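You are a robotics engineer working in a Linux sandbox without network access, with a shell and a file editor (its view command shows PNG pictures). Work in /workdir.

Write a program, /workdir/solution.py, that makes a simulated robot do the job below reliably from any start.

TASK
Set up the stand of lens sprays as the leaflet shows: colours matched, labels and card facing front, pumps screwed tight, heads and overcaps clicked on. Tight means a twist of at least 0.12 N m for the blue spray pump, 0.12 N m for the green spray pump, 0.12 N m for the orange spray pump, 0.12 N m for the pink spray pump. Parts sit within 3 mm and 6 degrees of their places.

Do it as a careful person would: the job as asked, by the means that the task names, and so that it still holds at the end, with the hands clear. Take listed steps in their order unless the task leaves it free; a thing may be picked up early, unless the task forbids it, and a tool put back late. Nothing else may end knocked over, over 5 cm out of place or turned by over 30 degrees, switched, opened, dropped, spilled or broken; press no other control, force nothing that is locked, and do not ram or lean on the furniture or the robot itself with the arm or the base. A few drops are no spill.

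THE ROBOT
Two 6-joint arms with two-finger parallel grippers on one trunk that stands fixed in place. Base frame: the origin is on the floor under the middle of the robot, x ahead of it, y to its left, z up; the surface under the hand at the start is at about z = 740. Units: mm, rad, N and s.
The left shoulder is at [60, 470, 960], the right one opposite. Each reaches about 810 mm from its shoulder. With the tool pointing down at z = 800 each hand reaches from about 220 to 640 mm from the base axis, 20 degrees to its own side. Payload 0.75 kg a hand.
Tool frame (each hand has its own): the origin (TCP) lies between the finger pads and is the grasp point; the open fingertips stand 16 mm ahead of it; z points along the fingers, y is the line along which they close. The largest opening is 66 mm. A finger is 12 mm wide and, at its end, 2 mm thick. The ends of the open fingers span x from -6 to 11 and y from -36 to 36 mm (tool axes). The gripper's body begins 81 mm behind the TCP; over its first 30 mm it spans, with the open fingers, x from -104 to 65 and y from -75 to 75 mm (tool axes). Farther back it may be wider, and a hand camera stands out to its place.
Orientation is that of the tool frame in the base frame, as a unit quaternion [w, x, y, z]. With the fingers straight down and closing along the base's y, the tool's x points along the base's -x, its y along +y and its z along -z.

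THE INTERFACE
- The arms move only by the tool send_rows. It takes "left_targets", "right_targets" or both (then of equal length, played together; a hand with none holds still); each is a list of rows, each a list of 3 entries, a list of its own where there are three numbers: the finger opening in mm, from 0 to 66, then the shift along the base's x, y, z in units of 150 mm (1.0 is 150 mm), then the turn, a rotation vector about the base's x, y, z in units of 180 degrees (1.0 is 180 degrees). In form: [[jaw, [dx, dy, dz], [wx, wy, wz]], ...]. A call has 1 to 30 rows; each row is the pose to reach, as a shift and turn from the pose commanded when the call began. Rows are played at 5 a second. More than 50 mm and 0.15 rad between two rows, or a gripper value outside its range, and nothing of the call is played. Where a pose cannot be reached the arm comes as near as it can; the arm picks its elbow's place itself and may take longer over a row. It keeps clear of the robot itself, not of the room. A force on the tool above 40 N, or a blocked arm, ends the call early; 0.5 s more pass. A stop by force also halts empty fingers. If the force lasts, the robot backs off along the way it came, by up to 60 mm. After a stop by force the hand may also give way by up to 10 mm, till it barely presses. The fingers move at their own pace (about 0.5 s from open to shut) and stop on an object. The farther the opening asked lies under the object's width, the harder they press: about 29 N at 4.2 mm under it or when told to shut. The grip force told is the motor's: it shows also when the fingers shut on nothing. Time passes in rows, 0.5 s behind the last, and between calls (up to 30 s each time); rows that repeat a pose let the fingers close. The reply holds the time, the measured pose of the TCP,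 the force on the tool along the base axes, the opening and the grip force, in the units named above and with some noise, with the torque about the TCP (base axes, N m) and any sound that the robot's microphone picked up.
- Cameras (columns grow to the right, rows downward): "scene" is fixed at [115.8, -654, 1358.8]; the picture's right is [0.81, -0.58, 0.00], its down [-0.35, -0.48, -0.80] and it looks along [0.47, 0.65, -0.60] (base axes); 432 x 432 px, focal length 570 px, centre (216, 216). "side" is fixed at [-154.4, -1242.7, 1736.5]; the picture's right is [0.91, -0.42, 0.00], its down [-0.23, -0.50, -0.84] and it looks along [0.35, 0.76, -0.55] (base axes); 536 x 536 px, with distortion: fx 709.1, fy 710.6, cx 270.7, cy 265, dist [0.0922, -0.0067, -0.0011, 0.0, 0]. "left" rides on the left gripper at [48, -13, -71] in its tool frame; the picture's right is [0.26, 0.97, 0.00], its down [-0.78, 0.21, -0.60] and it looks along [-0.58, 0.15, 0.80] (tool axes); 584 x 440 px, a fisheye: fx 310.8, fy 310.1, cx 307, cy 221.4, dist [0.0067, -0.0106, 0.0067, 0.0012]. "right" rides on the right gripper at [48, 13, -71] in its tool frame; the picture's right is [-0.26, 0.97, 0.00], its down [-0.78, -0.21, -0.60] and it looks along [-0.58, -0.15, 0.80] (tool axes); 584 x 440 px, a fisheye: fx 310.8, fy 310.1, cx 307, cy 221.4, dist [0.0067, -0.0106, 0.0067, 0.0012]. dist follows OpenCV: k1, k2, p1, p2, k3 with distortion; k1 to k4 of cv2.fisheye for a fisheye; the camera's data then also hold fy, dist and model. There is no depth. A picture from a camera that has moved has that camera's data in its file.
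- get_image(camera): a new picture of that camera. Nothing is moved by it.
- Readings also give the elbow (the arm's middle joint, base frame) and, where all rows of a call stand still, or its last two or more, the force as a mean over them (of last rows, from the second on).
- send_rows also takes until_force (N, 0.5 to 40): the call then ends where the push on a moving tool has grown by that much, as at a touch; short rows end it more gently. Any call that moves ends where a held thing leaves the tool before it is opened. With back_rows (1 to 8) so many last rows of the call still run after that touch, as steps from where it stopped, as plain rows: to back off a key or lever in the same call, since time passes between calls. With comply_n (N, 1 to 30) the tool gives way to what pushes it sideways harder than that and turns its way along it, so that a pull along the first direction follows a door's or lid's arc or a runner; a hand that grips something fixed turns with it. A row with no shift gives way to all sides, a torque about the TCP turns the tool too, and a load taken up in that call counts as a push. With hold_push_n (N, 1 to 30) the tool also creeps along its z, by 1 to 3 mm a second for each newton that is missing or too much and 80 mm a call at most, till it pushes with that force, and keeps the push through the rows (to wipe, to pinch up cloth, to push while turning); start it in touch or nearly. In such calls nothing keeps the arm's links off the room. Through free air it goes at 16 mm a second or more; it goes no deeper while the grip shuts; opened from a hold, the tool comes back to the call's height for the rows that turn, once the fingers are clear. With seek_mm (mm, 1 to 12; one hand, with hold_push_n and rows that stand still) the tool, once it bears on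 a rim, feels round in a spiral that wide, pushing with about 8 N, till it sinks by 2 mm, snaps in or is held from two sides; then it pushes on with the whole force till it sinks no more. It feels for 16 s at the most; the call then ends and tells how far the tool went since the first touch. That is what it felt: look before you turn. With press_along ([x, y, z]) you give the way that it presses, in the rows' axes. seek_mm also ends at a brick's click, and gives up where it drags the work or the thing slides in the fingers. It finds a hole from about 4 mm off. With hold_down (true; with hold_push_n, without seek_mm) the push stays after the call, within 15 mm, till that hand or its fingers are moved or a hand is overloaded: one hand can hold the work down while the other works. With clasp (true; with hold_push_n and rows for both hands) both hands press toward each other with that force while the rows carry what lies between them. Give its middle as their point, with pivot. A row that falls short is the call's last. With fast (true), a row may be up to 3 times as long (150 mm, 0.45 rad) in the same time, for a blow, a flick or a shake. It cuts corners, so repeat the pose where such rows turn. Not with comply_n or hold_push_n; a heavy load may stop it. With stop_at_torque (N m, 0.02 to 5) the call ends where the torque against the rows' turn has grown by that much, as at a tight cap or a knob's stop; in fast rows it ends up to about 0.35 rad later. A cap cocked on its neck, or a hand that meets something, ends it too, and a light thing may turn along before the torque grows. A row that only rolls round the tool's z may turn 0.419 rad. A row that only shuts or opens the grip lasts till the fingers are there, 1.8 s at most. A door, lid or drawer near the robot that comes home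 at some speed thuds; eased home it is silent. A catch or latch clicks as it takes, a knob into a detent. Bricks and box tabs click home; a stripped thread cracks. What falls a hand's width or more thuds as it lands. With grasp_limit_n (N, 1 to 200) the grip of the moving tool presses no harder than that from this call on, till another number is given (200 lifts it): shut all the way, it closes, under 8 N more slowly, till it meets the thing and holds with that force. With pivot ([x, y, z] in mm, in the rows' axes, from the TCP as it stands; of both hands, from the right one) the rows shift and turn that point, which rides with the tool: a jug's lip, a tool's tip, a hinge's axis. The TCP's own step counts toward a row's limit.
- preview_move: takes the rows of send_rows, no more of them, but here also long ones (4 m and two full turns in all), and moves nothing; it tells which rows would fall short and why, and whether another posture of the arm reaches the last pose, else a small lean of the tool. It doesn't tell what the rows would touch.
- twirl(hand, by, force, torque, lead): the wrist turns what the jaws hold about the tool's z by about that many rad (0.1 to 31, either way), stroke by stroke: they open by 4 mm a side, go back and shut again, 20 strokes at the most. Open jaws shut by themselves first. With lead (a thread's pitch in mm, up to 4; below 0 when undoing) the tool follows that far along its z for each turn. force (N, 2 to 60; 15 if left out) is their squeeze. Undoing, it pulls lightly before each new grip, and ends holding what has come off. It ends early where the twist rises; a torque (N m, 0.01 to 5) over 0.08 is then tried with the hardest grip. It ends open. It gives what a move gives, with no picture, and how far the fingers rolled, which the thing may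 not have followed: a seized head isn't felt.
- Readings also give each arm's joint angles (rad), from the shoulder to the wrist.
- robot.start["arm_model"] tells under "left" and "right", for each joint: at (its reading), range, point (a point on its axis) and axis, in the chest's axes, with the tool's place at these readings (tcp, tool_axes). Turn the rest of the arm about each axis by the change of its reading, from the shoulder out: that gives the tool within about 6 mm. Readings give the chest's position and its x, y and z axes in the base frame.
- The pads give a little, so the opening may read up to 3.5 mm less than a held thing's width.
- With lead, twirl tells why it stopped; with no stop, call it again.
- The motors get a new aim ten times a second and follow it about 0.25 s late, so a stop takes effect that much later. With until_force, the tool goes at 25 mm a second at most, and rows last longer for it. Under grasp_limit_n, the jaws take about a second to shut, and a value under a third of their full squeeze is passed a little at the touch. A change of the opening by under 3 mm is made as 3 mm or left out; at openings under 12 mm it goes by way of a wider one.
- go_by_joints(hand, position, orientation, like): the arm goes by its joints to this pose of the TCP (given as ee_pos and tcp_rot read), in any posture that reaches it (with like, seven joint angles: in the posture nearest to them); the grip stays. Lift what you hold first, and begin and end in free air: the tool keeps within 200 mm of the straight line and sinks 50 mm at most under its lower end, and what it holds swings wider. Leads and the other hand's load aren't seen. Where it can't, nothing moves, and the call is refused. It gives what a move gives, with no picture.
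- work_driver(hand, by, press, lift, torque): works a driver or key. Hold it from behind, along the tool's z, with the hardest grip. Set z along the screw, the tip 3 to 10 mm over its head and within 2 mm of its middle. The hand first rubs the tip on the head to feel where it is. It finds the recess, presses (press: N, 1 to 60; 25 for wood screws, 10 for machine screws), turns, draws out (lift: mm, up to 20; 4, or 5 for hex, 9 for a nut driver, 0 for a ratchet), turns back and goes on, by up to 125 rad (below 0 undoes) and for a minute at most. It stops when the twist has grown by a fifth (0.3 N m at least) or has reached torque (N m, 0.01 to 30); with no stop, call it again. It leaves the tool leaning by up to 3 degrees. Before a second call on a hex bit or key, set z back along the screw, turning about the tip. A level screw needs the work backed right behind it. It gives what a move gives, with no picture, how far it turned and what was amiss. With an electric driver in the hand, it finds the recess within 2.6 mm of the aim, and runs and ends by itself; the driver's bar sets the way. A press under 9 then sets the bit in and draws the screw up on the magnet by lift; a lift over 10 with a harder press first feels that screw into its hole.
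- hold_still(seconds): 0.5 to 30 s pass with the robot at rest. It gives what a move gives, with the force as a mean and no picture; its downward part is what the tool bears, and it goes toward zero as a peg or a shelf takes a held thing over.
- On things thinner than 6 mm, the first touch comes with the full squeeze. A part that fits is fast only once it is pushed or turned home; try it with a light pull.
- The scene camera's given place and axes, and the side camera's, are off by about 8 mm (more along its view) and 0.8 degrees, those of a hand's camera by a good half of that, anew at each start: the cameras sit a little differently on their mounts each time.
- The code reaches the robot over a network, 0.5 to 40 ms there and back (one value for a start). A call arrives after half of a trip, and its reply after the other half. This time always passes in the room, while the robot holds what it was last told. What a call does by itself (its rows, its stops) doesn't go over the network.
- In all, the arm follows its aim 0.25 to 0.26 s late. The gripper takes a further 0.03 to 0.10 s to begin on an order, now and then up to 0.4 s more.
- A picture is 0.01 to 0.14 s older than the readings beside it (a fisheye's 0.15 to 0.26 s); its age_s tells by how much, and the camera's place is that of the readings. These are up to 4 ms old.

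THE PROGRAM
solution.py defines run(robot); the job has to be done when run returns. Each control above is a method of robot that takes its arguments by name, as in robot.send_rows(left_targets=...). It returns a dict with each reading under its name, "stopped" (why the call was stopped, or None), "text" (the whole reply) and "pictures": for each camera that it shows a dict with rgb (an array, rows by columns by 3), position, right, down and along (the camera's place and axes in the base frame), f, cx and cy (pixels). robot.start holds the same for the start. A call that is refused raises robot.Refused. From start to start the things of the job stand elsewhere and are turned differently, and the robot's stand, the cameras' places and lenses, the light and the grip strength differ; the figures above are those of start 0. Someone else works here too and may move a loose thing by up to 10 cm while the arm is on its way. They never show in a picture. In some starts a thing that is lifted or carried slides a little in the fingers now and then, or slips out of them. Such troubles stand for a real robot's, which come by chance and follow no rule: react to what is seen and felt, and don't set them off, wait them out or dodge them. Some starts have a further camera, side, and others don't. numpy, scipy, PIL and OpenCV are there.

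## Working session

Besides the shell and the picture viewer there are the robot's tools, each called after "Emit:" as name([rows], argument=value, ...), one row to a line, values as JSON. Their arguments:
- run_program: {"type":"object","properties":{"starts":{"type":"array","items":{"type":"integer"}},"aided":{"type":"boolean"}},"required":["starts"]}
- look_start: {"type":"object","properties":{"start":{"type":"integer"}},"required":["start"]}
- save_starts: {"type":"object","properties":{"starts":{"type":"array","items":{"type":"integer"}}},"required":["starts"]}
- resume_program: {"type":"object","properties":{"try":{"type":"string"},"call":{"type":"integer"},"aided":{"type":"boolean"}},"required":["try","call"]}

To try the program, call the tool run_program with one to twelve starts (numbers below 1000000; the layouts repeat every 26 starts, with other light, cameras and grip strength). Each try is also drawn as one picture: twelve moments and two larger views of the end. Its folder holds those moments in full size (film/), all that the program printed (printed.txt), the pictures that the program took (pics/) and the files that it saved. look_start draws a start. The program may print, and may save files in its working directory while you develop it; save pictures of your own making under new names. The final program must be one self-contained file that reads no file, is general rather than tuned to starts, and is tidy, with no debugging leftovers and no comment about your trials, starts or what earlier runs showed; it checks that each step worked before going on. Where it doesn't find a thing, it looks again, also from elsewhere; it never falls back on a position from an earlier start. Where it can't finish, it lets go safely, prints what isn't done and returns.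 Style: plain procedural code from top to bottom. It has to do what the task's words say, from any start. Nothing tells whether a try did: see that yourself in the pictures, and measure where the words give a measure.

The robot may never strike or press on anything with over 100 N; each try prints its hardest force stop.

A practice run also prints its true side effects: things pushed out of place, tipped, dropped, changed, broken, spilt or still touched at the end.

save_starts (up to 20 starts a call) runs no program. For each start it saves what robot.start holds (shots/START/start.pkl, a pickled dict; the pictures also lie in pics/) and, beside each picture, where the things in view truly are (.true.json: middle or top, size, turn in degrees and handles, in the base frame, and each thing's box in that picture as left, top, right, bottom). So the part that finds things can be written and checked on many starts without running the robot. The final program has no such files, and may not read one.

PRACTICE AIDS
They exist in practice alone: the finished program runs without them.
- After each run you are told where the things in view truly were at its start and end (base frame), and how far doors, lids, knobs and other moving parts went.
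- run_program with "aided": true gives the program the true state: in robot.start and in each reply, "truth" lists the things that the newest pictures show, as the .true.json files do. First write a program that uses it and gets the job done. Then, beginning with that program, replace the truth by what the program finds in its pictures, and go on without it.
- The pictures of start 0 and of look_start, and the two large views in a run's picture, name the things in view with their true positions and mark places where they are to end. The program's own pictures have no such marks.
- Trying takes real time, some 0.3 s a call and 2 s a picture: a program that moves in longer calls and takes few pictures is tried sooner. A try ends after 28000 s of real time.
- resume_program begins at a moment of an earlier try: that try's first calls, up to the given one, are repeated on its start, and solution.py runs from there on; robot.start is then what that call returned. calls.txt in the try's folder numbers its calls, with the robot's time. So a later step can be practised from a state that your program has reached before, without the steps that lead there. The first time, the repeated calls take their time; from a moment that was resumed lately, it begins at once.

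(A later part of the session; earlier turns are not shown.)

```bash
cd /workdir && cat src/e_see.py; cat dev/lib.py; cat dev/cs.py dev/heldtest.py; grep -n "MARK card\|TROUBLE\|>>>>" runs/028_start109/log.txt | head -60
```

```text
# ---------------------------------------------------------------- measuring things in pictures

HUES = {"blue": (222, 32, 0.35), "green": (125, 48, 0.3), "orange": (22, 13, 0.68), "pink": (335, 30, 0.33)}


def ramp(values, middle, width):
    return np.clip((values - middle) / width + 0.5, 0, 1)


def likeness(rgb, paint):
    """How much colours look like a paint, from 0 to 1."""
    hsv = cv2.cvtColor(np.float32(rgb).reshape(-1, 1, 3) / 255, cv2.COLOR_RGB2HSV).reshape(np.shape(rgb))
    hue, strength, light = np.moveaxis(hsv, -1, 0)
    if paint == "dark":
        return ramp(-light, -0.45, 0.2) * ramp(rgb[..., 2] + 14.0 - 0.85 * rgb[..., 0], 0, 14)
    if paint == "shade":
        return -2 * np.log(light + 0.05)
    if paint == "white":
        return ramp(-strength, -0.3, 0.25)
    middle, spread, least = HUES[paint]
    return ramp(spread - np.abs(wrap((hue - middle) * DEG)) / DEG, 0, 8) * ramp(strength, least, 0.14) * ramp(light, 0.1, 0.06)


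def outline(view, thing, part, frame):
    """A part's outline as far as it shows: points in the thing's frame, pixels, outward directions."""
    points, along, first, second = np.moveaxis(part["edges"], 1, 0)
    to_eye = apply(inverse(frame), view["eye"][:3, 3]) - points
    rim = (first * to_eye).sum(1) * (second * to_eye).sum(1) < 0
    points, along, outward = points[rim], along[rim], unit(first + second)[rim]
    across = unit(np.cross(along, to_eye[rim]))
    across *= np.sign((across * outward).sum(1))[:, None]
    points = points + part["rounding"] * (outward[:, 2:] > 0) * (across - outward / (outward * first[rim]).sum(1)[:, None])
    pixels, ahead, outside = (project(view, apply(frame, p)) for p in (points, points + along, points + across))
    normals = unit((ahead - pixels)[:, ::-1] * (1, -1))
    normals *= np.sign((normals * (outside - pixels)).sum(1))[:, None]
    keep = in_picture(view, pixels, 6)
    keep[keep] = in_sight(view, apply(frame, points[keep]), [thing], None if part["paint"] == "shade" else part)
    return points[keep], pixels[keep], normals[keep]


def find_edges(view, pixels, normals, paint, reach):
    """The three likeliest edges along each normal: how many pixels out they lie, and their worth."""
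    steps = np.arange(-reach - 4, reach + 4.5)
    spots = pixels[:, None] + steps[:, None] * normals[:, None]
    line = np.mean([sample(view["rgb"], spots + aside * normals[:, None, ::-1] * (1, -1)) for aside in (-1.2, 0, 1.2)], 0)
    windows = np.lib.stride_tricks.sliding_window_view(line, 7, axis=1)
    step = norm(windows @ np.array([0, 0.35, 0.65, 0, -0.65, -0.35, 0]))
    worth = step ** 2 / (step ** 2 + (0.1 * norm(windows.mean(-1)) + 6) ** 2)
    drop = 0 if paint is None else np.lib.stride_tricks.sliding_window_view(
        likeness(line, paint), 7, axis=1) @ np.array([1, 1, 1, 0, -1, -1, -1]) / 3
    before, peak, after = step[:, :-2], step[:, 1:-1], step[:, 2:]
    worth = (worth * np.clip(0.45 + 0.55 * drop, 0, 1))[:, 1:-1] * (peak >= before) * (peak > after)
    shifts = steps[4:-4] + np.clip(0.5 * (before - after) / np.minimum(before - 2 * peak + after, -1e-3), -0.5, 0.5)
    best = np.argsort(-worth, axis=1)[:, :3]
    return np.take_along_axis(shifts, best, 1), np.take_along_axis(worth, best, 1)


def match_edges(slopes, shifts, worths, spread, guesses, widths):
    """The unknowns that put most outline points on an edge, and the worth of each point's edge."""
    for width in widths:
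        misses = shifts - (guesses @ slopes.T)[..., None]
        pulls = worths * np.exp(-0.5 * (misses / width[:, None]) ** 2)
        chosen = pulls.argmax(2)[..., None]
        pull, miss = (np.take_along_axis(values, chosen, 2)[..., 0] for values in (pulls, misses))
        weighted = slopes.T * (0.6 * pull / width ** 2)[:, None]
        merit = 0.6 * pull.sum(1) - 0.5 * ((guesses / spread) ** 2).sum(1)
        guesses = guesses + np.linalg.solve(weighted @ slopes + np.diag(spread ** -2.0), (
            (weighted * miss[:, None]).sum(2) - guesses / spread ** 2)[..., None])[..., 0]
    return guesses[merit.argmax()], pull[merit.argmax()]


def fit(thing, views, spread, reach=8.0, swivel=0.0):
    """Moves a thing with its riders till their outlines lie on the pictures' edges; returns how well they do.

    spread: how far the pose may be off along and about each axis; swivel: and about the thing's
    own z; reach: how far to look, in mm.
    """
    if not views:
        return 0.0
    begin, middle = thing["pose"], SHAPES[thing["kind"]][0]["middle"]
    parts = [(member, part, inverse(begin) @ member["pose"])
             for member in [thing] + riders(thing) for part in SHAPES[member["kind"]]]
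    sizes = np.array([view["focal"][0] / norm(apply(place_of(thing, view), middle) - view["eye"][:3, 3]) for view in views])
    play_of = [0.1 if view["hand"] == thing.get("hand") or len(views) == 1 else 0.35 for view in views]
    spread = np.maximum(np.r_[spread, swivel, 0.15, np.repeat(play_of, 3)], 1e-6)
    unknown, chance = np.zeros(len(spread)), np.random.default_rng(0)
    for span in (reach, max(reach / 3, 1.5), 1.5):
        lines = [(np.zeros((0, len(spread))), np.zeros((0, 3)), np.zeros((0, 3)), np.zeros(0))]
        for number, view in enumerate(views):
            own = slice(8 + 3 * number, 11 + 3 * number)
            frame = moved(place_of(thing, view), unknown[own])
            carrier = (frame @ inverse(thing["pose"]))[:3, :3]
            for member, part, seat in parts:
                points, pixels, normals = outline(view, member, part, frame @ seat)
                if len(points) < 3:
                    continue
                shifts, worths = find_edges(view, pixels, normals, paint_of(member, part),
                                            int(np.clip(span * sizes[number], 3, 45)))
                points, slope = apply(seat, points), np.zeros((len(points), len(spread)))
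                slope[:, own] = np.stack([((project(view, apply(frame, points) + 0.1 * axis) - pixels) * normals).sum(1) * 10
                                          for axis in np.eye(3)], 1)
                slope[:, :3] = slope[:, own] @ carrier
                slope[:, 3:6] = np.cross((points - middle) @ thing["pose"][:3, :3].T, slope[:, :3])
                slope[:, 6] = slope[:, 3:6] @ thing["pose"][:3, 2]
                shifts, slope[:, 7] = shifts + (slope @ unknown)[:, None], 1
                lines.append((slope, shifts, worths, np.full(len(points), sizes[number])))
        slopes, shifts, worths, scales = (np.concatenate(column) for column in zip(*lines))
        count = int(np.clip(12000 / (len(slopes) + 1), 2, 60)) if span == reach else 1
        guesses = np.tile(unknown, (count, 1))
        guesses[1:, :7] += chance.normal(size=(count - 1, 7)) * spread[:7]
        widths = [np.maximum(scales * span * share, 0.8) for share in (0.3, 0.3, 0.2, 0.12, 0.07, 0.04, 0.04, 0.04)]
        unknown, pull = match_edges(slopes, shifts, worths, spread, guesses, widths)
        rot = spin(unknown[3:6]) @ begin[:3, :3] @ turn(2, unknown[6])
        put(thing, pose(apply(begin, middle) + unknown[:3] - rot @ middle, rot))
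    return pull.sum() / max(len(pull), 15)


def find_mount(hand, views):
    """Finds how a camera sits on its hand from the edges of the open fingers."""
    view = dict(views[0], rgb=np.percentile([v["rgb"] for v in views], 75, axis=0).astype(np.uint8))
    (tip, back, front, _, thick), (root, far_back, far_front, far_inner, far_outer) = FINGER[:2]
    lines = [((back, 0, tip), (far_back, far_inner, root), 14), ((front, thick, tip), (far_front, far_outer, root), 14),
             ((back, 0, tip), (front, 0, tip), 5)]
    points = np.vstack([np.linspace(a, b, count + 2)[1:-1] for a, b, count in lines])
    along = np.vstack([np.tile(unit(np.subtract(b, a)), (count, 1)) for a, b, count in lines])
    points = points + (0, view["hands"][hand][1] / 2, 0)
    points, along = np.vstack([points, points * (1, -1, 1)]) + (0, PAD[1], 0), np.vstack([along, along * (1, -1, 1)])

    def seen(mount, where):
        view["eye"] = pose(view["mount"][:3, 3] + mount[:3], spin(mount[3:6]) @ view["mount"][:3, :3])
        return project(view, where)

    mount, spread = np.zeros(7), np.array([4, 4, 6, 0.008, 0.008, 0.008, 0.2])
    for reach in (40, 25, 12, 6, 3):
        pixels = seen(mount, points)
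        normals = unit((seen(mount, points + along) - pixels)[:, ::-1] * (1, -1))
        inside = np.repeat(pixels.reshape(2, -1, 2).mean(1), len(points) // 2, 0)
        normals *= np.sign(((pixels - inside) * normals).sum(1))[:, None]
        shift, worth = (values[:, 0] for values in find_edges(view, pixels, normals, "shade", reach))
        found = worth > 0.6
        slopes = np.stack([((seen(mount + step, points) - pixels) * normals).sum(1) * 1e4
                           for step in np.eye(7) * 1e-4], 1)[found] + np.eye(7)[6]
        misses = shift[found] + slopes[:, :6] @ mount[:6]
        for _ in range(5):
            weight = 6 / (1 + ((misses - slopes @ mount) / (reach / 3)) ** 2)
            mount = np.linalg.solve((slopes.T * weight) @ slopes + np.diag(spread ** -2.0), (slopes.T * weight) @ misses)
    if (np.abs(misses - slopes @ mount) < 1).sum() < 45:
        raise Failed(f"the fingers are not found in the {hand} camera's pictures")
    STATE["mount"][hand], STATE["lens"][hand] = mount[:6], view


import pickle,time,sys,glob
exec(''.join(open(f).read() for f in sorted(glob.glob('/workdir/src/[a-y]_*.py'))))
np.set_printoptions(precision=2,suppress=True,linewidth=170)
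def grid(ims,cols,out='/tmp/m.png'):
    h=max(i.shape[0] for i in ims);w=max(i.shape[1] for i in ims)
    W=np.zeros((h*((len(ims)+cols-1)//cols),w*cols,3),np.uint8)
    for k,i in enumerate(ims): W[h*(k//cols):h*(k//cols)+i.shape[0],w*(k%cols):w*(k%cols)+i.shape[1]]=i
    cv2.imwrite(out,W[...,::-1])
def crop(v,centre,half,size=300,pts=(),gamma=1.0,text=None):
    s=size/(2*half); c=np.asarray(centre,float)
    M=np.array([[-s,0,size/2+s*c[0]],[0,-s,size/2+s*c[1]]])
    im=cv2.warpAffine(v['rgb'],M,(size,size),flags=cv2.INTER_CUBIC)
    if gamma!=1: im=((im/255.)**gamma*255).astype(np.uint8)
    for P,col in pts:
        for p in np.reshape(P,(-1,2)): cv2.circle(im,tuple(np.round((M@[*p,1])*8).astype(int)),8,col,-1,shift=3)
    if text: cv2.putText(im,str(text),(2,12),0,0.45,(255,255,0))
    return im
class Lazy(dict):
    def __missing__(s,k):
        if k!='rgb': raise KeyError(k)
        s[k]=cv2.imdecode(s['jpg'],1); return s[k]
def load(run):
    V,S,truth=pickle.load(open(f'/workdir/runs/{run}/views.pkl','rb'))
    STATE.update(S); STATE['things']={}
    if V is None:
        V=sum([pickle.load(open(f,'rb')) for f in sorted(glob.glob(f'/workdir/runs/{run}/v0*.pkl'))],[])
        V=[Lazy(v) for v in V]
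        for v in V: v.pop('rgb')
    for v in V:
        if 'hands' not in v: v['hands']={v['hand']:(v['tool'],v['jaw'])}
    if run[:3]>='023':
        for v in V[:22]: place_view(v,STATE['offset'][v['hand']],STATE['mount'][v['hand']])
    return V,truth
exec(open('/workdir/dev/common.py').read())
def show(v,thing,half=None,size=300,gamma=1.0,text=None,edges=True):
    fr=place_of(thing,v); pts=[]; parts=SHAPES[thing['kind']]
    for p in parts:
        P,px,n=outline(v,thing,p,fr)
        if len(P): pts.append((px,(255,255,255)))
    allp=project(v,apply(fr,np.vstack([p['corners'] for p in parts if p['paint']])))
    c=(allp.min(0)+allp.max(0))/2
    return crop(v,c,half or np.ptp(allp,axis=0).max()*.7+4,size,pts if edges else (),gamma,text)
def plane_view(v,origin,ex,ey,half,res,step,gamma=.8):
    hx,hy=half
    U,W=np.meshgrid(np.arange(-hx,hx,res),np.arange(-hy,hy,res))
    P=origin+U[...,None]*np.asarray(ex,float)-W[...,None]*np.asarray(ey,float)
    im=cv2.remap(v['rgb'],project(v,P).astype(np.float32),None,cv2.INTER_CUBIC); im=((im/255.)**gamma*255).astype(np.uint8); o=im.copy()
    for g in np.arange(-(hx//step)*step,hx,step): x=int(round((g+hx)/res)); cv2.line(o,(x,0),(x,9999),(255,255,255) if g else (255,0,0),1)
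    for g in np.arange(-(hy//step)*step,hy,step): x=int(round((g+hy)/res)); cv2.line(o,(0,x),(9999,x),(255,255,255) if g else (255,0,0),1)
    return cv2.addWeighted(im,.65,o,.35,0)
def side_view(v,origin,half,res,step,gamma=.8):
    d=unit((origin-v['eye'][:3,3])*(1,1,0)); return plane_view(v,origin,np.cross(d,UP),UP,half,res,step,gamma)
def overlay(v,keys,scale=1.0,gamma=.8):
    STATE['things']=v['things']; im=cv2.resize(v['rgb'],None,fx=scale,fy=scale,interpolation=cv2.INTER_CUBIC if scale>1 else cv2.INTER_AREA); im=((im/255.)**gamma*255).astype(np.uint8)
    for k,t in v['things'].items():
        if k in keys or k[0] in keys:
            for p in SHAPES[t['kind']]:
                for px in outline(v,t,p,place_of(t,v))[1]: cv2.circle(im,tuple(np.round((px+.5)*scale*8-4).astype(int)),6,(255,0,0),-1,shift=3)
    return np.ascontiguousarray(im[::-1,::-1])
def at_mark(run,name):
    n,s=pickle.load(open(f'/workdir/runs/{run}/marks.pkl','rb'))[name]; STATE.update(s); return STATE['things']
def note(*a): print(*a)
def mark(*a): pass
def at_call(run,n,things):
    import ast
    T=pickle.load(open(f'/workdir/runs/{run}/texts.pkl','rb')); r={}
    for name,t in T[:n]:
        for l in t.split('\n'):
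            k,_,v=l.partition(': ')
            if k.startswith(('left_','right_')):
                try: r[k]=ast.literal_eval(v)
                except Exception: pass
    STATE['reading']=r; STATE['things']=things
import sys,glob,re
for run in sys.argv[1:]:
  for d in sorted(glob.glob(f'/workdir/runs/{run}*')):
    o=[]
    for l in open(d+'/log.txt'):
        f=lambda s:[float(x) for x in s.split()]
        if m:=re.search(r'^ *(\d+) PLAN card (.*)',l): o.append('\n '+m[1]+' '+re.sub(r"[\[\]\(\)',]|\.0\b",'',m[2])+':')
        elif m:=re.search(r'^ *(\d+) MARK card_over',l): o.append('\n   '+m[1]+'>')
        elif m:=re.search(r' corner \[(.*?)\] \[(.*?)\]',l): v=f(m[1]); o.append('%.0f,%.0f,%.0f'%tuple(v))
        elif m:=re.search(r' (SINK|LEVEL|SWEEP|DOWNC|ENDS) ?(.*)',l): o.append(m[1][:2]+m[2])
        elif m:=re.search(r'MISS card (\S+) \[(.*?)\]',l): o.append('END %s %s'%(m[1],m[2]))
        elif '>>>> card' in l: o.append('!!'+l[10:40].strip())
    print(d.split('t')[-1],' '.join(o).replace('-0,','0,'))
# heldtest.py RUN kind colour i,j,k : replay fit_held
exec(open('/workdir/dev/lib.py').read())
import copy
V,_=load(sys.argv[1]); who=tuple(sys.argv[2:4]); keep=None; ims=[]
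for i in map(int,sys.argv[4].split(',')):
    v=V[i-1]; T=STATE['things']=copy.deepcopy(v['things']); th=T[who]
    if keep is not None: th['pose']=keep
    tool_pose=lambda h,r=None:v['hands'][h][0]; opening=lambda h:v['hands'][h][1]
    print(i,end=' '); fit_held(th,[v]); keep=th['pose']
    t=[x for x in v['truth'] or [] if x['name'].startswith(who[1]) and KIND.get(x['name'].split()[-1])==who[0]]
    print('   tilt est %.0f'%(np.arccos(place_of(th,v)[2,2])/DEG),'true',t and t[0]['tilt'])
    ims.append(show(v,th,size=240,gamma=.7,text=i))
grid(ims,5)
713:>>>> blue head: the blue head is no longer where it was
714: 222 TROUBLE click_on 1294
738:>>>> blue head: the blue head is not where it was
739: 234 TROUBLE click_on 1347
1295:>>>> pink cap: the pink cap is no longer where it was
1296: 368 TROUBLE click_on 1881
1454: 407 MARK card 2044
1470: 409 MARK card_left 2068
1476: 411 MARK card_over 2076
1523:>>>> card: its corner has left the slot
1524: 431 TROUBLE card_to_slot 2117
1531:>>>> card: it is not seen over the groove
1532: 435 TROUBLE card_to_slot 2128
1538:>>>> card: it is not seen over the groove
1539: 438 TROUBLE card_to_slot 2139
1545:>>>> card: it is not seen over the groove
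1546: 441 TROUBLE card_to_slot 2148
1552:>>>> card: it is not seen over the groove
1553: 444 TROUBLE card_to_slot 2157
1560: 447 MARK card_over 2166
1615: 471 MARK card_over 2224
1658:>>>> The stand is set up.
```

```bash
cd /workdir && sed -n 1454,1660p runs/028_start109/log.txt | grep -v "lift " | cut -c1-150
```

```text
 407 MARK card 2044
 407 PLAN card ([('left', (0), [([-84.0, 30.0], '', 3.1), ([-91.0, 30.0], '', 1.6)])], -4)
 408 rest fit card 0.61 [ 1.8 -2.8  1.6] -0.0
 409 rest fit card 0.4 [-0.46  0.47 -0.49] -0.26
 409     desc (0.5)3.3/1.7 (1.1)1.5/3.3 (1.4)0.0/-0.1 (0.9)0.0/-0.3 (1.1)0.0/-0.1 (0.3)0.8/0.0 (0.3)0.8/0.1 [ 0.22 -0.18] 0.7  
 409 width 2.8 13.8
 409 width 2.0
 409 held fit card [0. 0. 0. 0. 0. 0. 0.] [0. 0. 0.] [0. 0. 0.]
 409 MARK card_left 2068
 411 rest fit stand 0.38 [-2.41  0.96  0.43] 0.2
 411 held fit card [0.52] [-0.36  1.62  3.  ] [-0.01 -1.61 -0.13]
 411 held fit card [0.54] [0.09 0.23 0.19] [ 0.06 -0.1   0.04]
 411 held fit card [0.54] [0.01 0.05 0.02] [ 0.02 -0.01  0.01]
 411 rest fit stand 0.45 [ 0.24 -0.9   0.05] -0.04
 411 MARK card_over 2076
 412 held fit card [0.58] [-2.41 -0.5   0.59] [-0.11 -0.2   0.04]
 412   corner [ 0.13 -0.54 35.64] [-0.3  -0.33 -0.26]
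 413 held fit card [0.57] [-1.04 -0.95  0.95] [ 0.04  0.09 -0.03]
 413   corner [-0.92 -0.24 30.82] [-0.14  0.07 -0.07]
 414 held fit card [0.57] [-2.84 -0.33  0.21] [ 0.12 -0.14  0.28]
 414   corner [-0.56 -0.24 29.85] [-0.29  0.04 -0.07]
 415 held fit card [0.42 0.57 0.57 0.58 0.57 0.28 0.36] [-4.37 -0.47 -0.13] [-0.41 -0.04  0.01]
 415   corner [-1.87  1.25 23.66] [0.24 0.47 0.11]
 416 held fit card [0.57] [ 0.71 -2.8   2.1 ] [ 0.48  0.31 -0.13]
 416   corner [-2.01  3.39 20.08] [ 0.49  0.79 -0.04]
 417 held fit card [0.56] [-3.77 -0.16  1.2 ] [-0.16 -0.33 -0.2 ]
 417   corner [ 1.38  4.48 20.04] [0.24 0.68 0.34]
 418 held fit card [0.57] [-3.13 -0.45  0.16] [-0.   -0.04  0.09]
 418   corner [ 2.15  4.2  20.06] [0.25 0.66 0.46]
 419 held fit card [0.57] [-1.88 -0.8   0.66] [-0.06  0.11 -0.06]
 419   corner [ 2.48  4.11 19.68] [0.33 0.64 0.59]
 420 held fit card [0.57] [-1.74 -1.09  0.43] [ 0.17  0.1  -0.02]
 420   corner [ 1.86  4.09 18.73] [0.34 0.82 0.55]
 421 held fit card [0.56] [-2.99 -0.04  0.05] [-0.05 -0.1   0.17]
 421   corner [ 1.6   3.84 18.35] [0.2  0.84 0.56]
 422 held fit card [0.58] [-3.39 -0.17  0.34] [-0.45 -0.27 -0.19]
 422   corner [ 0.85  4.51 14.71] [0.43 0.91 0.51]
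 422  SINK
 423 held fit card [0.58] [-1.38 -0.12  0.69] [-0.19  0.18  0.52]
 423   corner [-0.    3.26 12.78] [0.77 0.51 0.26]
 424 held fit card [0.59] [ 1.33 -0.73  0.25] [ 0.3   0.33 -0.12]
 424   corner [ 0.    3.02 11.24] [0.99 0.62 0.3 ]
 425 held fit card [0.6] [ 0.21 -0.02  0.1 ] [ 0.22 -0.07 -0.11]
 425   corner [-0.    2.82 10.23] [0.92 0.85 0.27]
 427 rest fit stand 0.35 [-0.02  0.5  -1.13] 0.17
 427 held fit card [0.57] [0.9  0.24 0.19] [ 0.02 -0.21 -0.04]
 427 held fit card [0.57] [0.1  0.06 0.06] [ 0.02 -0.05  0.  ]
 427 held fit card [0.57] [0.01 0.   0.01] [ 0.   -0.01 -0.  ]
 427  ENDS [ 0.18 12.48  9.87] 33.39
 428 rest fit stand 0.34 [ 0.34 -1.05 -0.09] 0.1
 428 held fit card [0.09 0.49 0.5  0.49 0.08 0.23 0.06] [ 4.76 -1.65 -7.71] [0.77 2.7  0.1 ]
 428  LEVEL [-0. 13.  2.] 35
 429 rest fit stand 0.35 [ 0.1  -0.37 -0.3 ] -0.01
 429 held fit card [0.1  0.53 0.53 0.53 0.08 0.48 0.07] [  6.86  -0.11 -15.16] [ 0.33  6.24 -0.5 ]
 429  LEVEL [-0. 13.  2.] 25
 430 rest fit stand 0.11 [-1.58 -1.82 -0.71] 0.28
 430 held fit card [0.46 0.47] [ 1.54 -0.47  0.1 ] [0.11 0.2  0.03]
 430  LEVEL [-0.  3. 11.] 33
 431 rest fit stand 0.12 [-3.94 -1.31 -0.09] 0.7
 431 held fit card [0.27 0.5  0.5  0.49 0.5  0.07 0.08] [11.    2.11  2.14] [ 0.13  0.68 -1.93]
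 431  LEVEL [ 0. -9. 45.] 40
>>>> card: its corner has left the slot
 431 TROUBLE card_to_slot 2117
 432 rest fit stand 0.12 [ 2.2  -2.53  3.79] -0.21
 433 rest fit stand 0.41 [ 9.35 -1.83 -2.47] 0.17
 435 rest fit stand 0.38 [ 0.88 -1.98 -1.19] -0.07
 435 held fit card [0.13 0.13 0.15 0.11 0.18 0.08 0.17] [0.22 2.57 1.85] [-0.26 -0.9   0.25]
 435 held fit card [0.18 0.19 0.15 0.12 0.18 0.08 0.2 ] [1.55 0.33 3.34] [-0.2  -1.59  0.28]
 435 held fit card [0.18 0.19 0.15 0.15 0.19 0.07 0.18] [0.13 0.33 0.42] [ 0.25 -0.21  0.13]
>>>> card: it is not seen over the groove
 435 TROUBLE card_to_slot 2128
 436 rest fit stand 0.39 [ 1.62 -0.18  0.83] -0.0
 438 rest fit stand 0.38 [-1.48  0.06 -0.63] 0.06
 438 held fit card [0.18 0.2  0.2  0.15 0.18 0.1  0.15] [ 1.42 -0.2   0.11] [ 0.09 -0.39 -0.45]
 438 held fit card [0.18 0.18 0.19 0.15 0.18 0.09 0.11] [ 0.22 -0.09  0.19] [ 0.14 -0.18 -0.2 ]
 438 held fit card [0.18 0.18 0.19 0.16 0.18 0.09 0.15] [0.12 0.03 0.21] [ 0.22 -0.14 -0.15]
>>>> card: it is not seen over the groove
 438 TROUBLE card_to_slot 2139
 439 rest fit stand 0.38 [ 2.39 -1.5   0.31] -0.44
 441 rest fit stand 0.42 [-1.75  2.75 -0.08] 0.68
 441 held fit card [0.19 0.19 0.17 0.17 0.16 0.1  0.14] [-1.52  1.61 -0.79] [-0.15  0.11  0.34]
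 441 held fit card [0.19 0.17 0.18 0.2  0.16 0.07 0.13] [-0.09  0.2  -0.14] [0.03 0.08 0.1 ]
 441 held fit card [0.19 0.17 0.15 0.2  0.16 0.07 0.13] [-0.03  0.04 -0.04] [-0.01  0.03  0.03]
>>>> card: it is not seen over the groove
 441 TROUBLE card_to_slot 2148
 442 rest fit stand 0.39 [ 1.   -1.72  0.01] -0.61
 444 rest fit stand 0.45 [-0.96  1.1  -0.67] 0.61
 444 held fit card [0.2  0.2  0.18 0.17 0.21 0.09 0.13] [-0.16  0.14  0.65] [0.02 0.16 0.38]
 444 held fit card [0.19 0.18 0.18 0.18 0.21 0.1  0.15] [-0.05  0.27  0.22] [ 0.   -0.05  0.29]
 444 held fit card [0.2  0.18 0.18 0.14 0.18 0.08 0.14] [-0.01  0.12  0.07] [ 0.   -0.02  0.11]
>>>> card: it is not seen over the groove
 444 TROUBLE card_to_slot 2157
 445 rest fit stand 0.39 [ 0.9  -0.42  0.16] -0.29
 447 rest fit stand 0.39 [-1.85 -0.37 -0.97] 0.09
 447 held fit card [0.2  0.16 0.19 0.16 0.19 0.1  0.19] [ 0.67 -0.74 -0.41] [ 0.18 -0.22 -0.26]
 447 held fit card [0.2  0.19 0.18 0.16 0.18 0.09 0.2 ] [-0.01 -0.23  0.01] [ 0.1  -0.06 -0.11]
 447 held fit card [0.2  0.18 0.19 0.16 0.19 0.1  0.19] [ 0.   -0.07 -0.01] [ 0.01 -0.   -0.06]
 447 rest fit stand 0.44 [ 0.16 -1.08 -0.1 ] -0.01
 447 MARK card_over 2166
 448 held fit card [0.14 0.17 0.17 0.1  0.32 0.12 0.2 ] [-19.09  10.15  29.19] [ 2.29 -5.17  1.35]
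 448   corner [15.03 -7.88 24.84] [-5.14  0.1  -2.97]
 449 held fit card [0.36 0.66] [  0.09   2.96 -17.08] [-4.27  5.9   0.04]
 449   corner [ 15.49 -11.04  36.54] [ 0.67 -2.18  0.9 ]
 450 held fit card [0.36 0.66] [18.92  8.15 -5.67] [-0.18 -0.03 -0.03]
 450   corner [ 13.95 -12.13  33.29] [ 0.77 -2.26  0.84]
 451 held fit card [0.36 0.66] [18.18  8.71 -6.45] [-0.1  -0.06  0.26]
 451   corner [ 10.34 -12.82  29.56] [ 1.01 -1.92  0.44]
 452 held fit card [0.32 0.66] [21.15  6.5  -5.83] [ 0.33  0.28 -0.37]
 452   corner [  8.03 -14.36  27.88] [ 1.02 -1.81  0.25]
 453 held fit card [0.33 0.67] [17.06  8.8  -5.47] [-0.27 -0.22  0.43]
 453   corner [  8.39 -15.13  26.13] [ 1.02 -2.19  0.07]
 454 held fit card [0.33 0.67] [20.24  7.05 -4.86] [-0.03  0.06 -0.03]
 454   corner [  8.09 -15.15  24.21] [ 1.12 -2.4  -0.05]
 455 held fit card [0.33 0.68] [17.82  8.81 -6.  ] [-0.49 -0.22  0.34]
 455   corner [  8.04 -17.44  23.67] [ 1.12 -2.93 -0.05]
 456 held fit card [0.34 0.67] [21.59  7.62 -4.92] [-0.16  0.24  0.08]
 456   corner [  7.81 -17.28  21.79] [ 1.37 -3.15 -0.05]
 457 held fit card [0.27 0.68] [20.07  8.38 -6.22] [-0.09 -0.06 -0.01]
 457   corner [  7.57 -18.12  22.24] [ 1.33 -3.25 -0.05]
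 458 held fit card [0.28 0.67] [22.46  8.16 -4.94] [-0.13 -0.01  0.23]
 458   corner [  7.58 -18.73  20.97] [ 1.32 -3.52 -0.06]
 459 held fit card [0.27 0.68] [21.88  8.47 -6.16] [ 0.01  0.02 -0.03]
 459   corner [  7.17 -19.98  21.96] [ 1.31 -3.67 -0.05]
 460 held fit card [0.29 0.66] [22.58  9.53 -5.37] [-0.5  -0.06  0.41]
 460   corner [  7.32 -21.82  21.81] [ 1.51 -4.63 -0.37]
 461 held fit card [0.29 0.66] [23.54  8.53 -5.76] [0.06 0.04 0.17]
 461   corner [  7.17 -21.65  21.59] [ 1.59 -4.78 -0.5 ]
 462 held fit card [0.29 0.66] [23.44  8.77 -5.58] [-0.02 -0.03  0.13]
 462   corner [  7.2  -21.78  21.58] [ 1.61 -4.84 -0.51]
 463 held fit card [0.28 0.43 0.34 0.44 0.35 0.3  0.28] [16.49  9.97 -3.76] [0.73 1.46 1.08]
 463   corner [  4.94 -27.64  20.99] [ 2.85 -5.68 -1.94]
 464 held fit card [0.3  0.44 0.32 0.45 0.31 0.25 0.24] [15.82  5.65 -5.41] [0.43 1.19 1.02]
 464   corner [ -2.82 -31.12  21.23] [ 3.97 -6.56 -3.73]
 465 held fit card [0.27 0.32 0.26 0.39 0.29 0.27 0.25] [14.63  6.05 -4.45] [0.13 1.09 0.55]
 465   corner [ -3.11 -31.56  21.74] [ 5.06 -6.85 -4.24]
 466 held fit card [0.25 0.29 0.25 0.42 0.28 0.28 0.24] [19.72  5.58 -4.62] [-0.35 -0.41 -0.17]
 466   corner [ -3.25 -31.42  22.79] [ 4.73 -6.75 -3.94]
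 467 held fit card [0.28 0.31 0.25 0.39 0.26 0.26 0.23] [ 1.7  -1.16 -0.29] [-0.29  0.39 -0.62]
 467   corner [ -3.59 -31.4   22.03] [ 5.06 -6.44 -3.37]
 468 held fit card [0.28 0.36 0.29 0.38 0.29 0.27 0.24] [ 0.95 -0.61 -0.18] [-0.1   0.11 -0.13]
 468   corner [ -3.17 -30.33  21.25] [ 5.18 -6.36 -3.2 ]
 469 held fit card [0.27 0.4  0.27 0.29 0.29 0.24 0.23] [17.4   6.21 -1.39] [ 0.79 -1.    0.49]
 469   corner [ -2.34 -29.05  18.04] [ 4.22 -6.04 -4.18]
 471 rest fit stand 0.35 [-5.48  1.35 -0.45] -2.09
 471 held fit card [0.15 0.32 0.17 0.55 0.21 0.18 0.12] [27.77 -1.07 -8.28] [ 0.11 -2.49 -3.86]
 471 held fit card [0.55] [0.1  0.06 0.05] [ 0.02 -0.05 -0.02]
 471 held fit card [0.55] [ 0.01  0.01 -0.  ] [ 0. -0. -0.]
 471 rest fit stand 0.49 [-0.78 -0.85  0.67] -0.26
 471 MARK card_over 2224
 472 held fit card [0.58] [-0.43 -0.49  2.4 ] [ 0.21 -0.19  0.07]
 472   corner [ 3.36 -0.   33.64] [-0.46 -0.4   0.03]
 473 held fit card [0.59] [-2.2   0.66  0.27] [ 0.01 -0.08  0.01]
 473   corner [ 2.12 -2.5  35.09] [-0.69 -0.32 -0.11]
 474 held fit card [0.59] [-3.56  0.25  0.02] [ 0.04 -0.16  0.38]
 474   corner [-0.66 -3.49 32.68] [-0.62 -0.03 -0.34]
 475 held fit card [0.58] [ 0.2  -2.08  1.69] [ 0.26  0.41 -0.31]
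 475   corner [-2.08 -2.84 28.44] [-0.14  0.15 -0.58]
 476 held fit card [0.58] [-2.34 -0.19  1.54] [-0.12 -0.13  0.21]
 476   corner [-1.86 -1.93 25.62] [-0.11  0.09 -0.61]
 477 held fit card [0.43 0.58 0.58 0.47 0.57 0.29 0.56] [-6.75 -1.77  1.64] [ 0.19 -0.16  0.39]
 477   corner [-0.76  1.9  19.53] [ 0.17  0.41 -0.54]
 478 held fit card [0.56] [-3.44 -1.94  1.46] [-0.15 -0.07 -0.39]
 478   corner [ 0.24  3.09 16.97] [ 0.21  0.71 -0.16]
 478  SINK
 479 held fit card [0.59] [-4.42 -0.74  1.26] [-0.44 -0.22  0.03]
 479   corner [-0.    0.95 16.74] [0.19 0.76 0.24]
 480 held fit card [0.59] [1.69 0.52 0.22] [0.11 0.42 0.1 ]
 480   corner [-0.    1.9  12.34] [0.66 0.86 0.13]
 481 held fit card [0.59] [ 1.   -0.41 -0.02] [ 0.06  0.07 -0.19]
 481   corner [ 0.    1.75 11.85] [0.7  1.   0.27]
 482 held fit card [0.59] [-1.49  0.64 -0.37] [ 0.08 -0.32  0.19]
 482   corner [ 0.    1.91 10.1 ] [0.59 1.08 0.15]
 484 rest fit stand 0.36 [-0.25 -0.98 -1.3 ] 0.11
 484 held fit card [0.58] [2.52 0.23 0.05] [-0.04  0.02 -0.03]
 484 held fit card [0.57] [0.2  0.08 0.04] [ 0.03 -0.06 -0.01]
 484 held fit card [0.57] [0.03 0.01 0.01] [ 0.   -0.01 -0.  ]
 484  ENDS [ 0.43 14.26  8.84] 31.9
 485 rest fit stand 0.35 [-0.24 -0.03  0.13] -0.04
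 485 held fit card [0.56] [ 1.03 -1.33 -1.28] [ 0.23  0.36 -0.42]
 485  LEVEL [-0. -0. 11.] 34
 486 rest fit stand 0.34 [ 0.02 -0.18 -0.07] -0.08
 486 held fit card [0.51] [ 0.92  1.35 -0.2 ] [-0.32  0.27  0.19]
 486  LEVEL [ 0. -1.  2.] 5
 487 rest fit stand 0.35 [ 0.07  0.03 -0.2 ] 0.03
 487 held fit card [0.51] [-0.4   0.7  -0.81] [-0.11  0.1  -0.26]
 487  LEVEL [ 0. -1.  5.] 5
 488 rest fit stand 0.34 [-0.02  0.03 -0.21] -0.01
 488 held fit card [0.5] [ 2.14 -0.03  0.44] [0.06 0.21 0.26]
 488  LEVEL [ 0. -1.  2.] 2
 489 card fit [0.49 0.45 0.46 0.46]
 489 MISS card 0.49 [0.85 1.72] [ 0.23  0.12 -1.85]
>>>> The stand is set up.
 489 MARK end 2265
```

```bash
cd /workdir && python3 dev/cs.py 028 | cut -c1-420
```

```text
104 
 76 left 0 -85 30  4.1 -90 30  0.5 -4: 
 78 right -60 88 51  3.1 90 50  2.1 0: 
 89 left 60 -90 30  3.5 -89 30  5.5 0: 
   94> -4,-1,34 0,6,33 -2,7,29 0,11,26 0,13,24 0,13,22 1,15,20 0,15,17 -2,15,16 -1,17,15 1,22,14 SI 0,18,16 -1,11,19 -1,11,17 -1,11,17 -1,11,17 0,11,11 0,11,11 
   114> -3,0,34 -2,3,31 0,7,28 0,6,27 1,8,25 -1,8,20 1,11,20 0,11,16 0,11,14 1,12,12 SI 0,9,12 0,9,10 0,10,7 0,12,3 END 0.46 -0.62 18.62 
 448 left 0 -85 35  4.9 -91 30  2.1 -4: 
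   453> -3,0,35 -4,3,33 0,6,31 1,6,32 -1,7,24 -1,7,23 0,9,20 1,8,20 1,10,19 0,12,14 SI 0,11,15 0,11,11 0,12,8 EN[-0.5  22.2   6.86] 30.26 LE[ 0.  5. 10.] 44 LE[ 0. -0.  6.] 12 LE[ 0. -1.  2.] 4 END 0.46 0.5  1.62
106 
 383 left 0 -83 40  2.7 -91 40  0.4 -4: 
   388> 0,1,33 0,1,28 0,0,29 -1,0,29 -1,1,29 1,2,28 1,3,23 1,3,22 1,3,22 0,3,19 0,4,19 0,4,17 1,6,15 SI 0,5,14 0,6,9 EN[-0.22 16.54  8.19] 31.76 LE[ 0.  0. 14.] 36 LE[-0. -1.  6.] 10 LE[ 0. -1.  2.] 3 END 0.45 -1.38 -1.44
108 
 373 left 0 -87 60  1.1 -94 60  1.1 0: 
   378> 0,-2,34 -3,-2,27 -2,1,24 -1,2,21 -1,4,21 1,5,22 1,6,23 2,6,23 2,4,24 1,4,23 0,4,19 0,4,18 -1,5,19 1,7,16 SI 0,4,18 0,6,13 0,7,10 EN[-0.41 17.99  8.  ] 32.87 LE[-0. -0. 14.] 35 LE[-0. -1.  6.] 9 LE[-0. -1.  5.] 3 LE[-0. -1.  1.] 1 END 0.55 -0.52 -1.45
109 
 407 left 0 -84 30  3.1 -91 30  1.6 -4: 
   411> 0,-1,36 -1,0,31 -1,0,30 -2,1,24 -2,3,20 1,4,20 2,4,20 2,4,20 2,4,19 2,4,18 1,5,15 SI 0,3,13 0,3,11 0,3,10 EN[ 0.18 12.48  9.87] 33.39 LE[-0. 13.  2.] 35 LE[-0. 13.  2.] 25 LE[-0.  3. 11.] 33 LE[ 0. -9. 45.] 40 !!its corner has left the slot !!it is not seen over the groov !!it is not seen over the groov !!it is not seen over the groov !!it is not seen over the groov 
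   447> 15,-8,25 15,-11,37 14,-12,33 10,-13,30 8,-14,28 8,-15,26 8,-15,24 8,-17,24 8,-17,22 8,-18,22 8,-19,21 7,-20,22 7,-22,22 7,-22,22 7,-22,22 5,-28,21 -3,-31,21 -3,-32,22 -3,-31,23 -4,-31,22 -3,-30,21 -2,-29,18 
   471> 3,0,34 2,-2,35 -1,-3,33 -2,-3,28 -2,-2,26 -1,2,20 0,3,17 SI 0,1,17 0,2,12 0,2,12 0,2,10 EN[ 0.43 14.26  8.84] 31.9 LE[-0. -0. 11.] 34 LE[ 0. -1.  2.] 5 LE[ 0. -1.  5.] 5 LE[ 0. -1.  2.] 2 END 0.49 0.85 1.72
112 
 414 left 0 -82 40  2.7 -91 40  0.4 -4: 
   419> 0,-1,34 -1,1,26 -1,1,26 -1,2,25 0,4,24 0,4,23 -1,7,20 0,7,17 0,8,15 SI 0,7,16 0,8,13 0,8,11 0,11,5 EN[-0.52 20.3   4.2 ] 29.61 LE[-0.  1.  5.] 29 LE[-0. -1. -0.] 4 LE[ 0. -1.  0.] 0 END 0.5 -0.67 -0.4 
113 
116 
 377 left 102 -86 20  8.3 -93 20  6.5 -4: 
   383> 1,0,31 0,1,27 0,1,28 -1,1,25 -2,2,22 0,3,22 1,3,21 0,3,21 0,3,21 0,3,19 1,3,18 1,4,16 SI 0,1,15 0,1,11 0,3,7 EN[-0.35 14.59  5.66] 29.32 LE[-0. -0. 17.] 40 LE[-0. -1.  9.] 13 LE[-0.  0.  0.] 3 END 0.61 -0.98  0.18
119 
 423 left 102 -70 33  40 -92 35  3.7 -16: 
 427 right -60 87 31  3.5 88 30  3.6 0: 
   432> 0,2,35 -1,1,31 -1,0,29 1,-1,30 2,-2,28 -1,-3,22 -1,-2,21 -1,-4,20 2,-7,19 3,-7,20 3,-6,19 3,-6,19 2,-1,21 1,-1,13 SI 0,2,12 0,2,12 0,1,7 EN[  0.55 -13.07   6.81] 27.69 LE[ 0. -4.  7.] 30 LE[0. 1. 4.] 6 LE[-0.  1.  0.] 0 END 0.52 -1.82 -0.45
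122 
 85 left 0 -85 30  7.5 -91 30  0.5 -4: 
 87 right -60 89 50  3.1 89 50  2.1 0: 
 98 left 102 -90 20  5.3 -90 20  6.9 0: 
   103> 0,-1,30 -1,-1,30 -2,1,26 1,4,25 -1,4,21 -1,6,18 0,6,18 -1,8,16 1,9,16 1,10,16 1,11,14 1,12,12 SI 0,7,12 0,7,11 0,9,6 0,9,4 END 0.44 -1.31 20.37 
 435 left 0 -83 35  5.1 -92 30  0.5 -4: 
 437 right -60 87 41  3.2 88 40  2.5 0: 
   442> 2,1,35 1,1,33 2,1,33 1,0,29 0,0,27 0,-1,27 -1,-1,24 -1,-1,24 -2,-1,21 -2,-4,14 SI 0,-11,9 EN[ -1.81 -15.11  10.28] 33.7 LE[-0.  0.  9.] 31 LE[0. 1. 1.] 5 LE[ 0.  1. -0.] 1 END 0.54 -0.48 -0.19
123 
 407 left 102 -74 34  31.4 -89 35  3.7 -12: 
 411 right -102 90 15  5.5 91 15  7.5 0: 
   416> 1,0,39 1,0,38 1,0,37 0,0,32 -3,0,27 -2,-4,23 0,-5,22 0,-5,21 0,-6,14 SI 0,-7,13 0,-7,13 0,-8,12 0,-9,11 0,-10,8 EN[ -0.43 -19.52   8.21] 28.34 LE[ 0. -4.  1.] 27 LE[-0.  1.  5.] 7 LE[0. 1. 1.] 1 END 0.51 2.08 0.12
125 
 77 left 0 -83 40  3.3 -90 40  0.2 -4: 
 80 right -60 89 50  3.1 90 50  2.1 0: 
 92 left 60 -90 40  3.2 -88 40  2.7 0: 
   97> -1,0,31 1,1,30 1,1,29 0,1,27 -1,2,23 -1,4,18 -1,5,16 1,6,15 2,8,15 2,9,12 SI 0,4,13 0,5,11 0,6,9 0,8,3 END 0.45 -0.79 19.16 
 420 left 60 -90 35  3.5 -91 30  2.8 0: 
   425> 1,0,33 1,0,33 1,-1,33 1,0,30 0,0,28 -1,2,24 -1,1,24 -2,1,23 -2,4,20 1,5,20 2,4,21 1,5,19 1,6,17 SI 0,6,13 0,7,10 EN[-0.04 16.53  9.71] 33.48 LE[ 0. -1. 17.] 39 LE[ 0. -1.  9.] 14 LE[ 0. -1.  8.] 9 LE[-0. -1.  2.] 3 END 0.49 -0.67  0.79
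127 
 77 left 0 -83 40  2.8 -90 40  0.2 -4: 
 80 right -60 89 51  3.1 90 50  2.1 0: 
 94 left 60 -90 40  3.2 -89 40  2.4 0: 
   99> -1,1,29 2,1,28 2,1,26 1,1,27 -1,1,25 -1,3,21 0,4,20 0,6,17 3,6,17 0,7,13 SI 0,4,14 0,4,14 0,4,14 0,2,14 0,1,14 -1,-3,15 -1,-6,16 
   118> 4,-1,35 2,-5,35 1,-5,33 -3,-4,25 -4,-2,21 -1,3,20 1,5,18 2,4,17 1,3,18 2,1,18 0,2,14 -1,-1,15 0,-1,14 0,0,14 SI 0,-2,12 0,-2,9 0,-1,6 0,1,3 END 0.5 -0.08 18.24 
 504 left 0 -83 34  2.9 -92 30  1.2 -4: 
   508> -1,-2,36 -1,-1,34 -1,0,35 1,1,34 2,2,31 1,3,30 -2,4,24 -2,4,23 -2,6,20 -1,6,20 1,7,20 2,8,19 2,8,19 4,7,19 5,6,20 5,5,20 
   526> 0,-2,35 0,-2,35 0,-1,34 -1,-1,32 -1,1,28 0,2,25 0,3,21 0,4,19 0,4,18 0,5,17 0,6,12 SI 0,5,11 0,6,8 EN[ 0.13 17.81  7.37] 32.53 LE[0. 1. 9.] 32 LE[ 0. -0.  3.] 7 LE[-0. -0. -1.] 0 END 0.53 -1.29 -0.78
```

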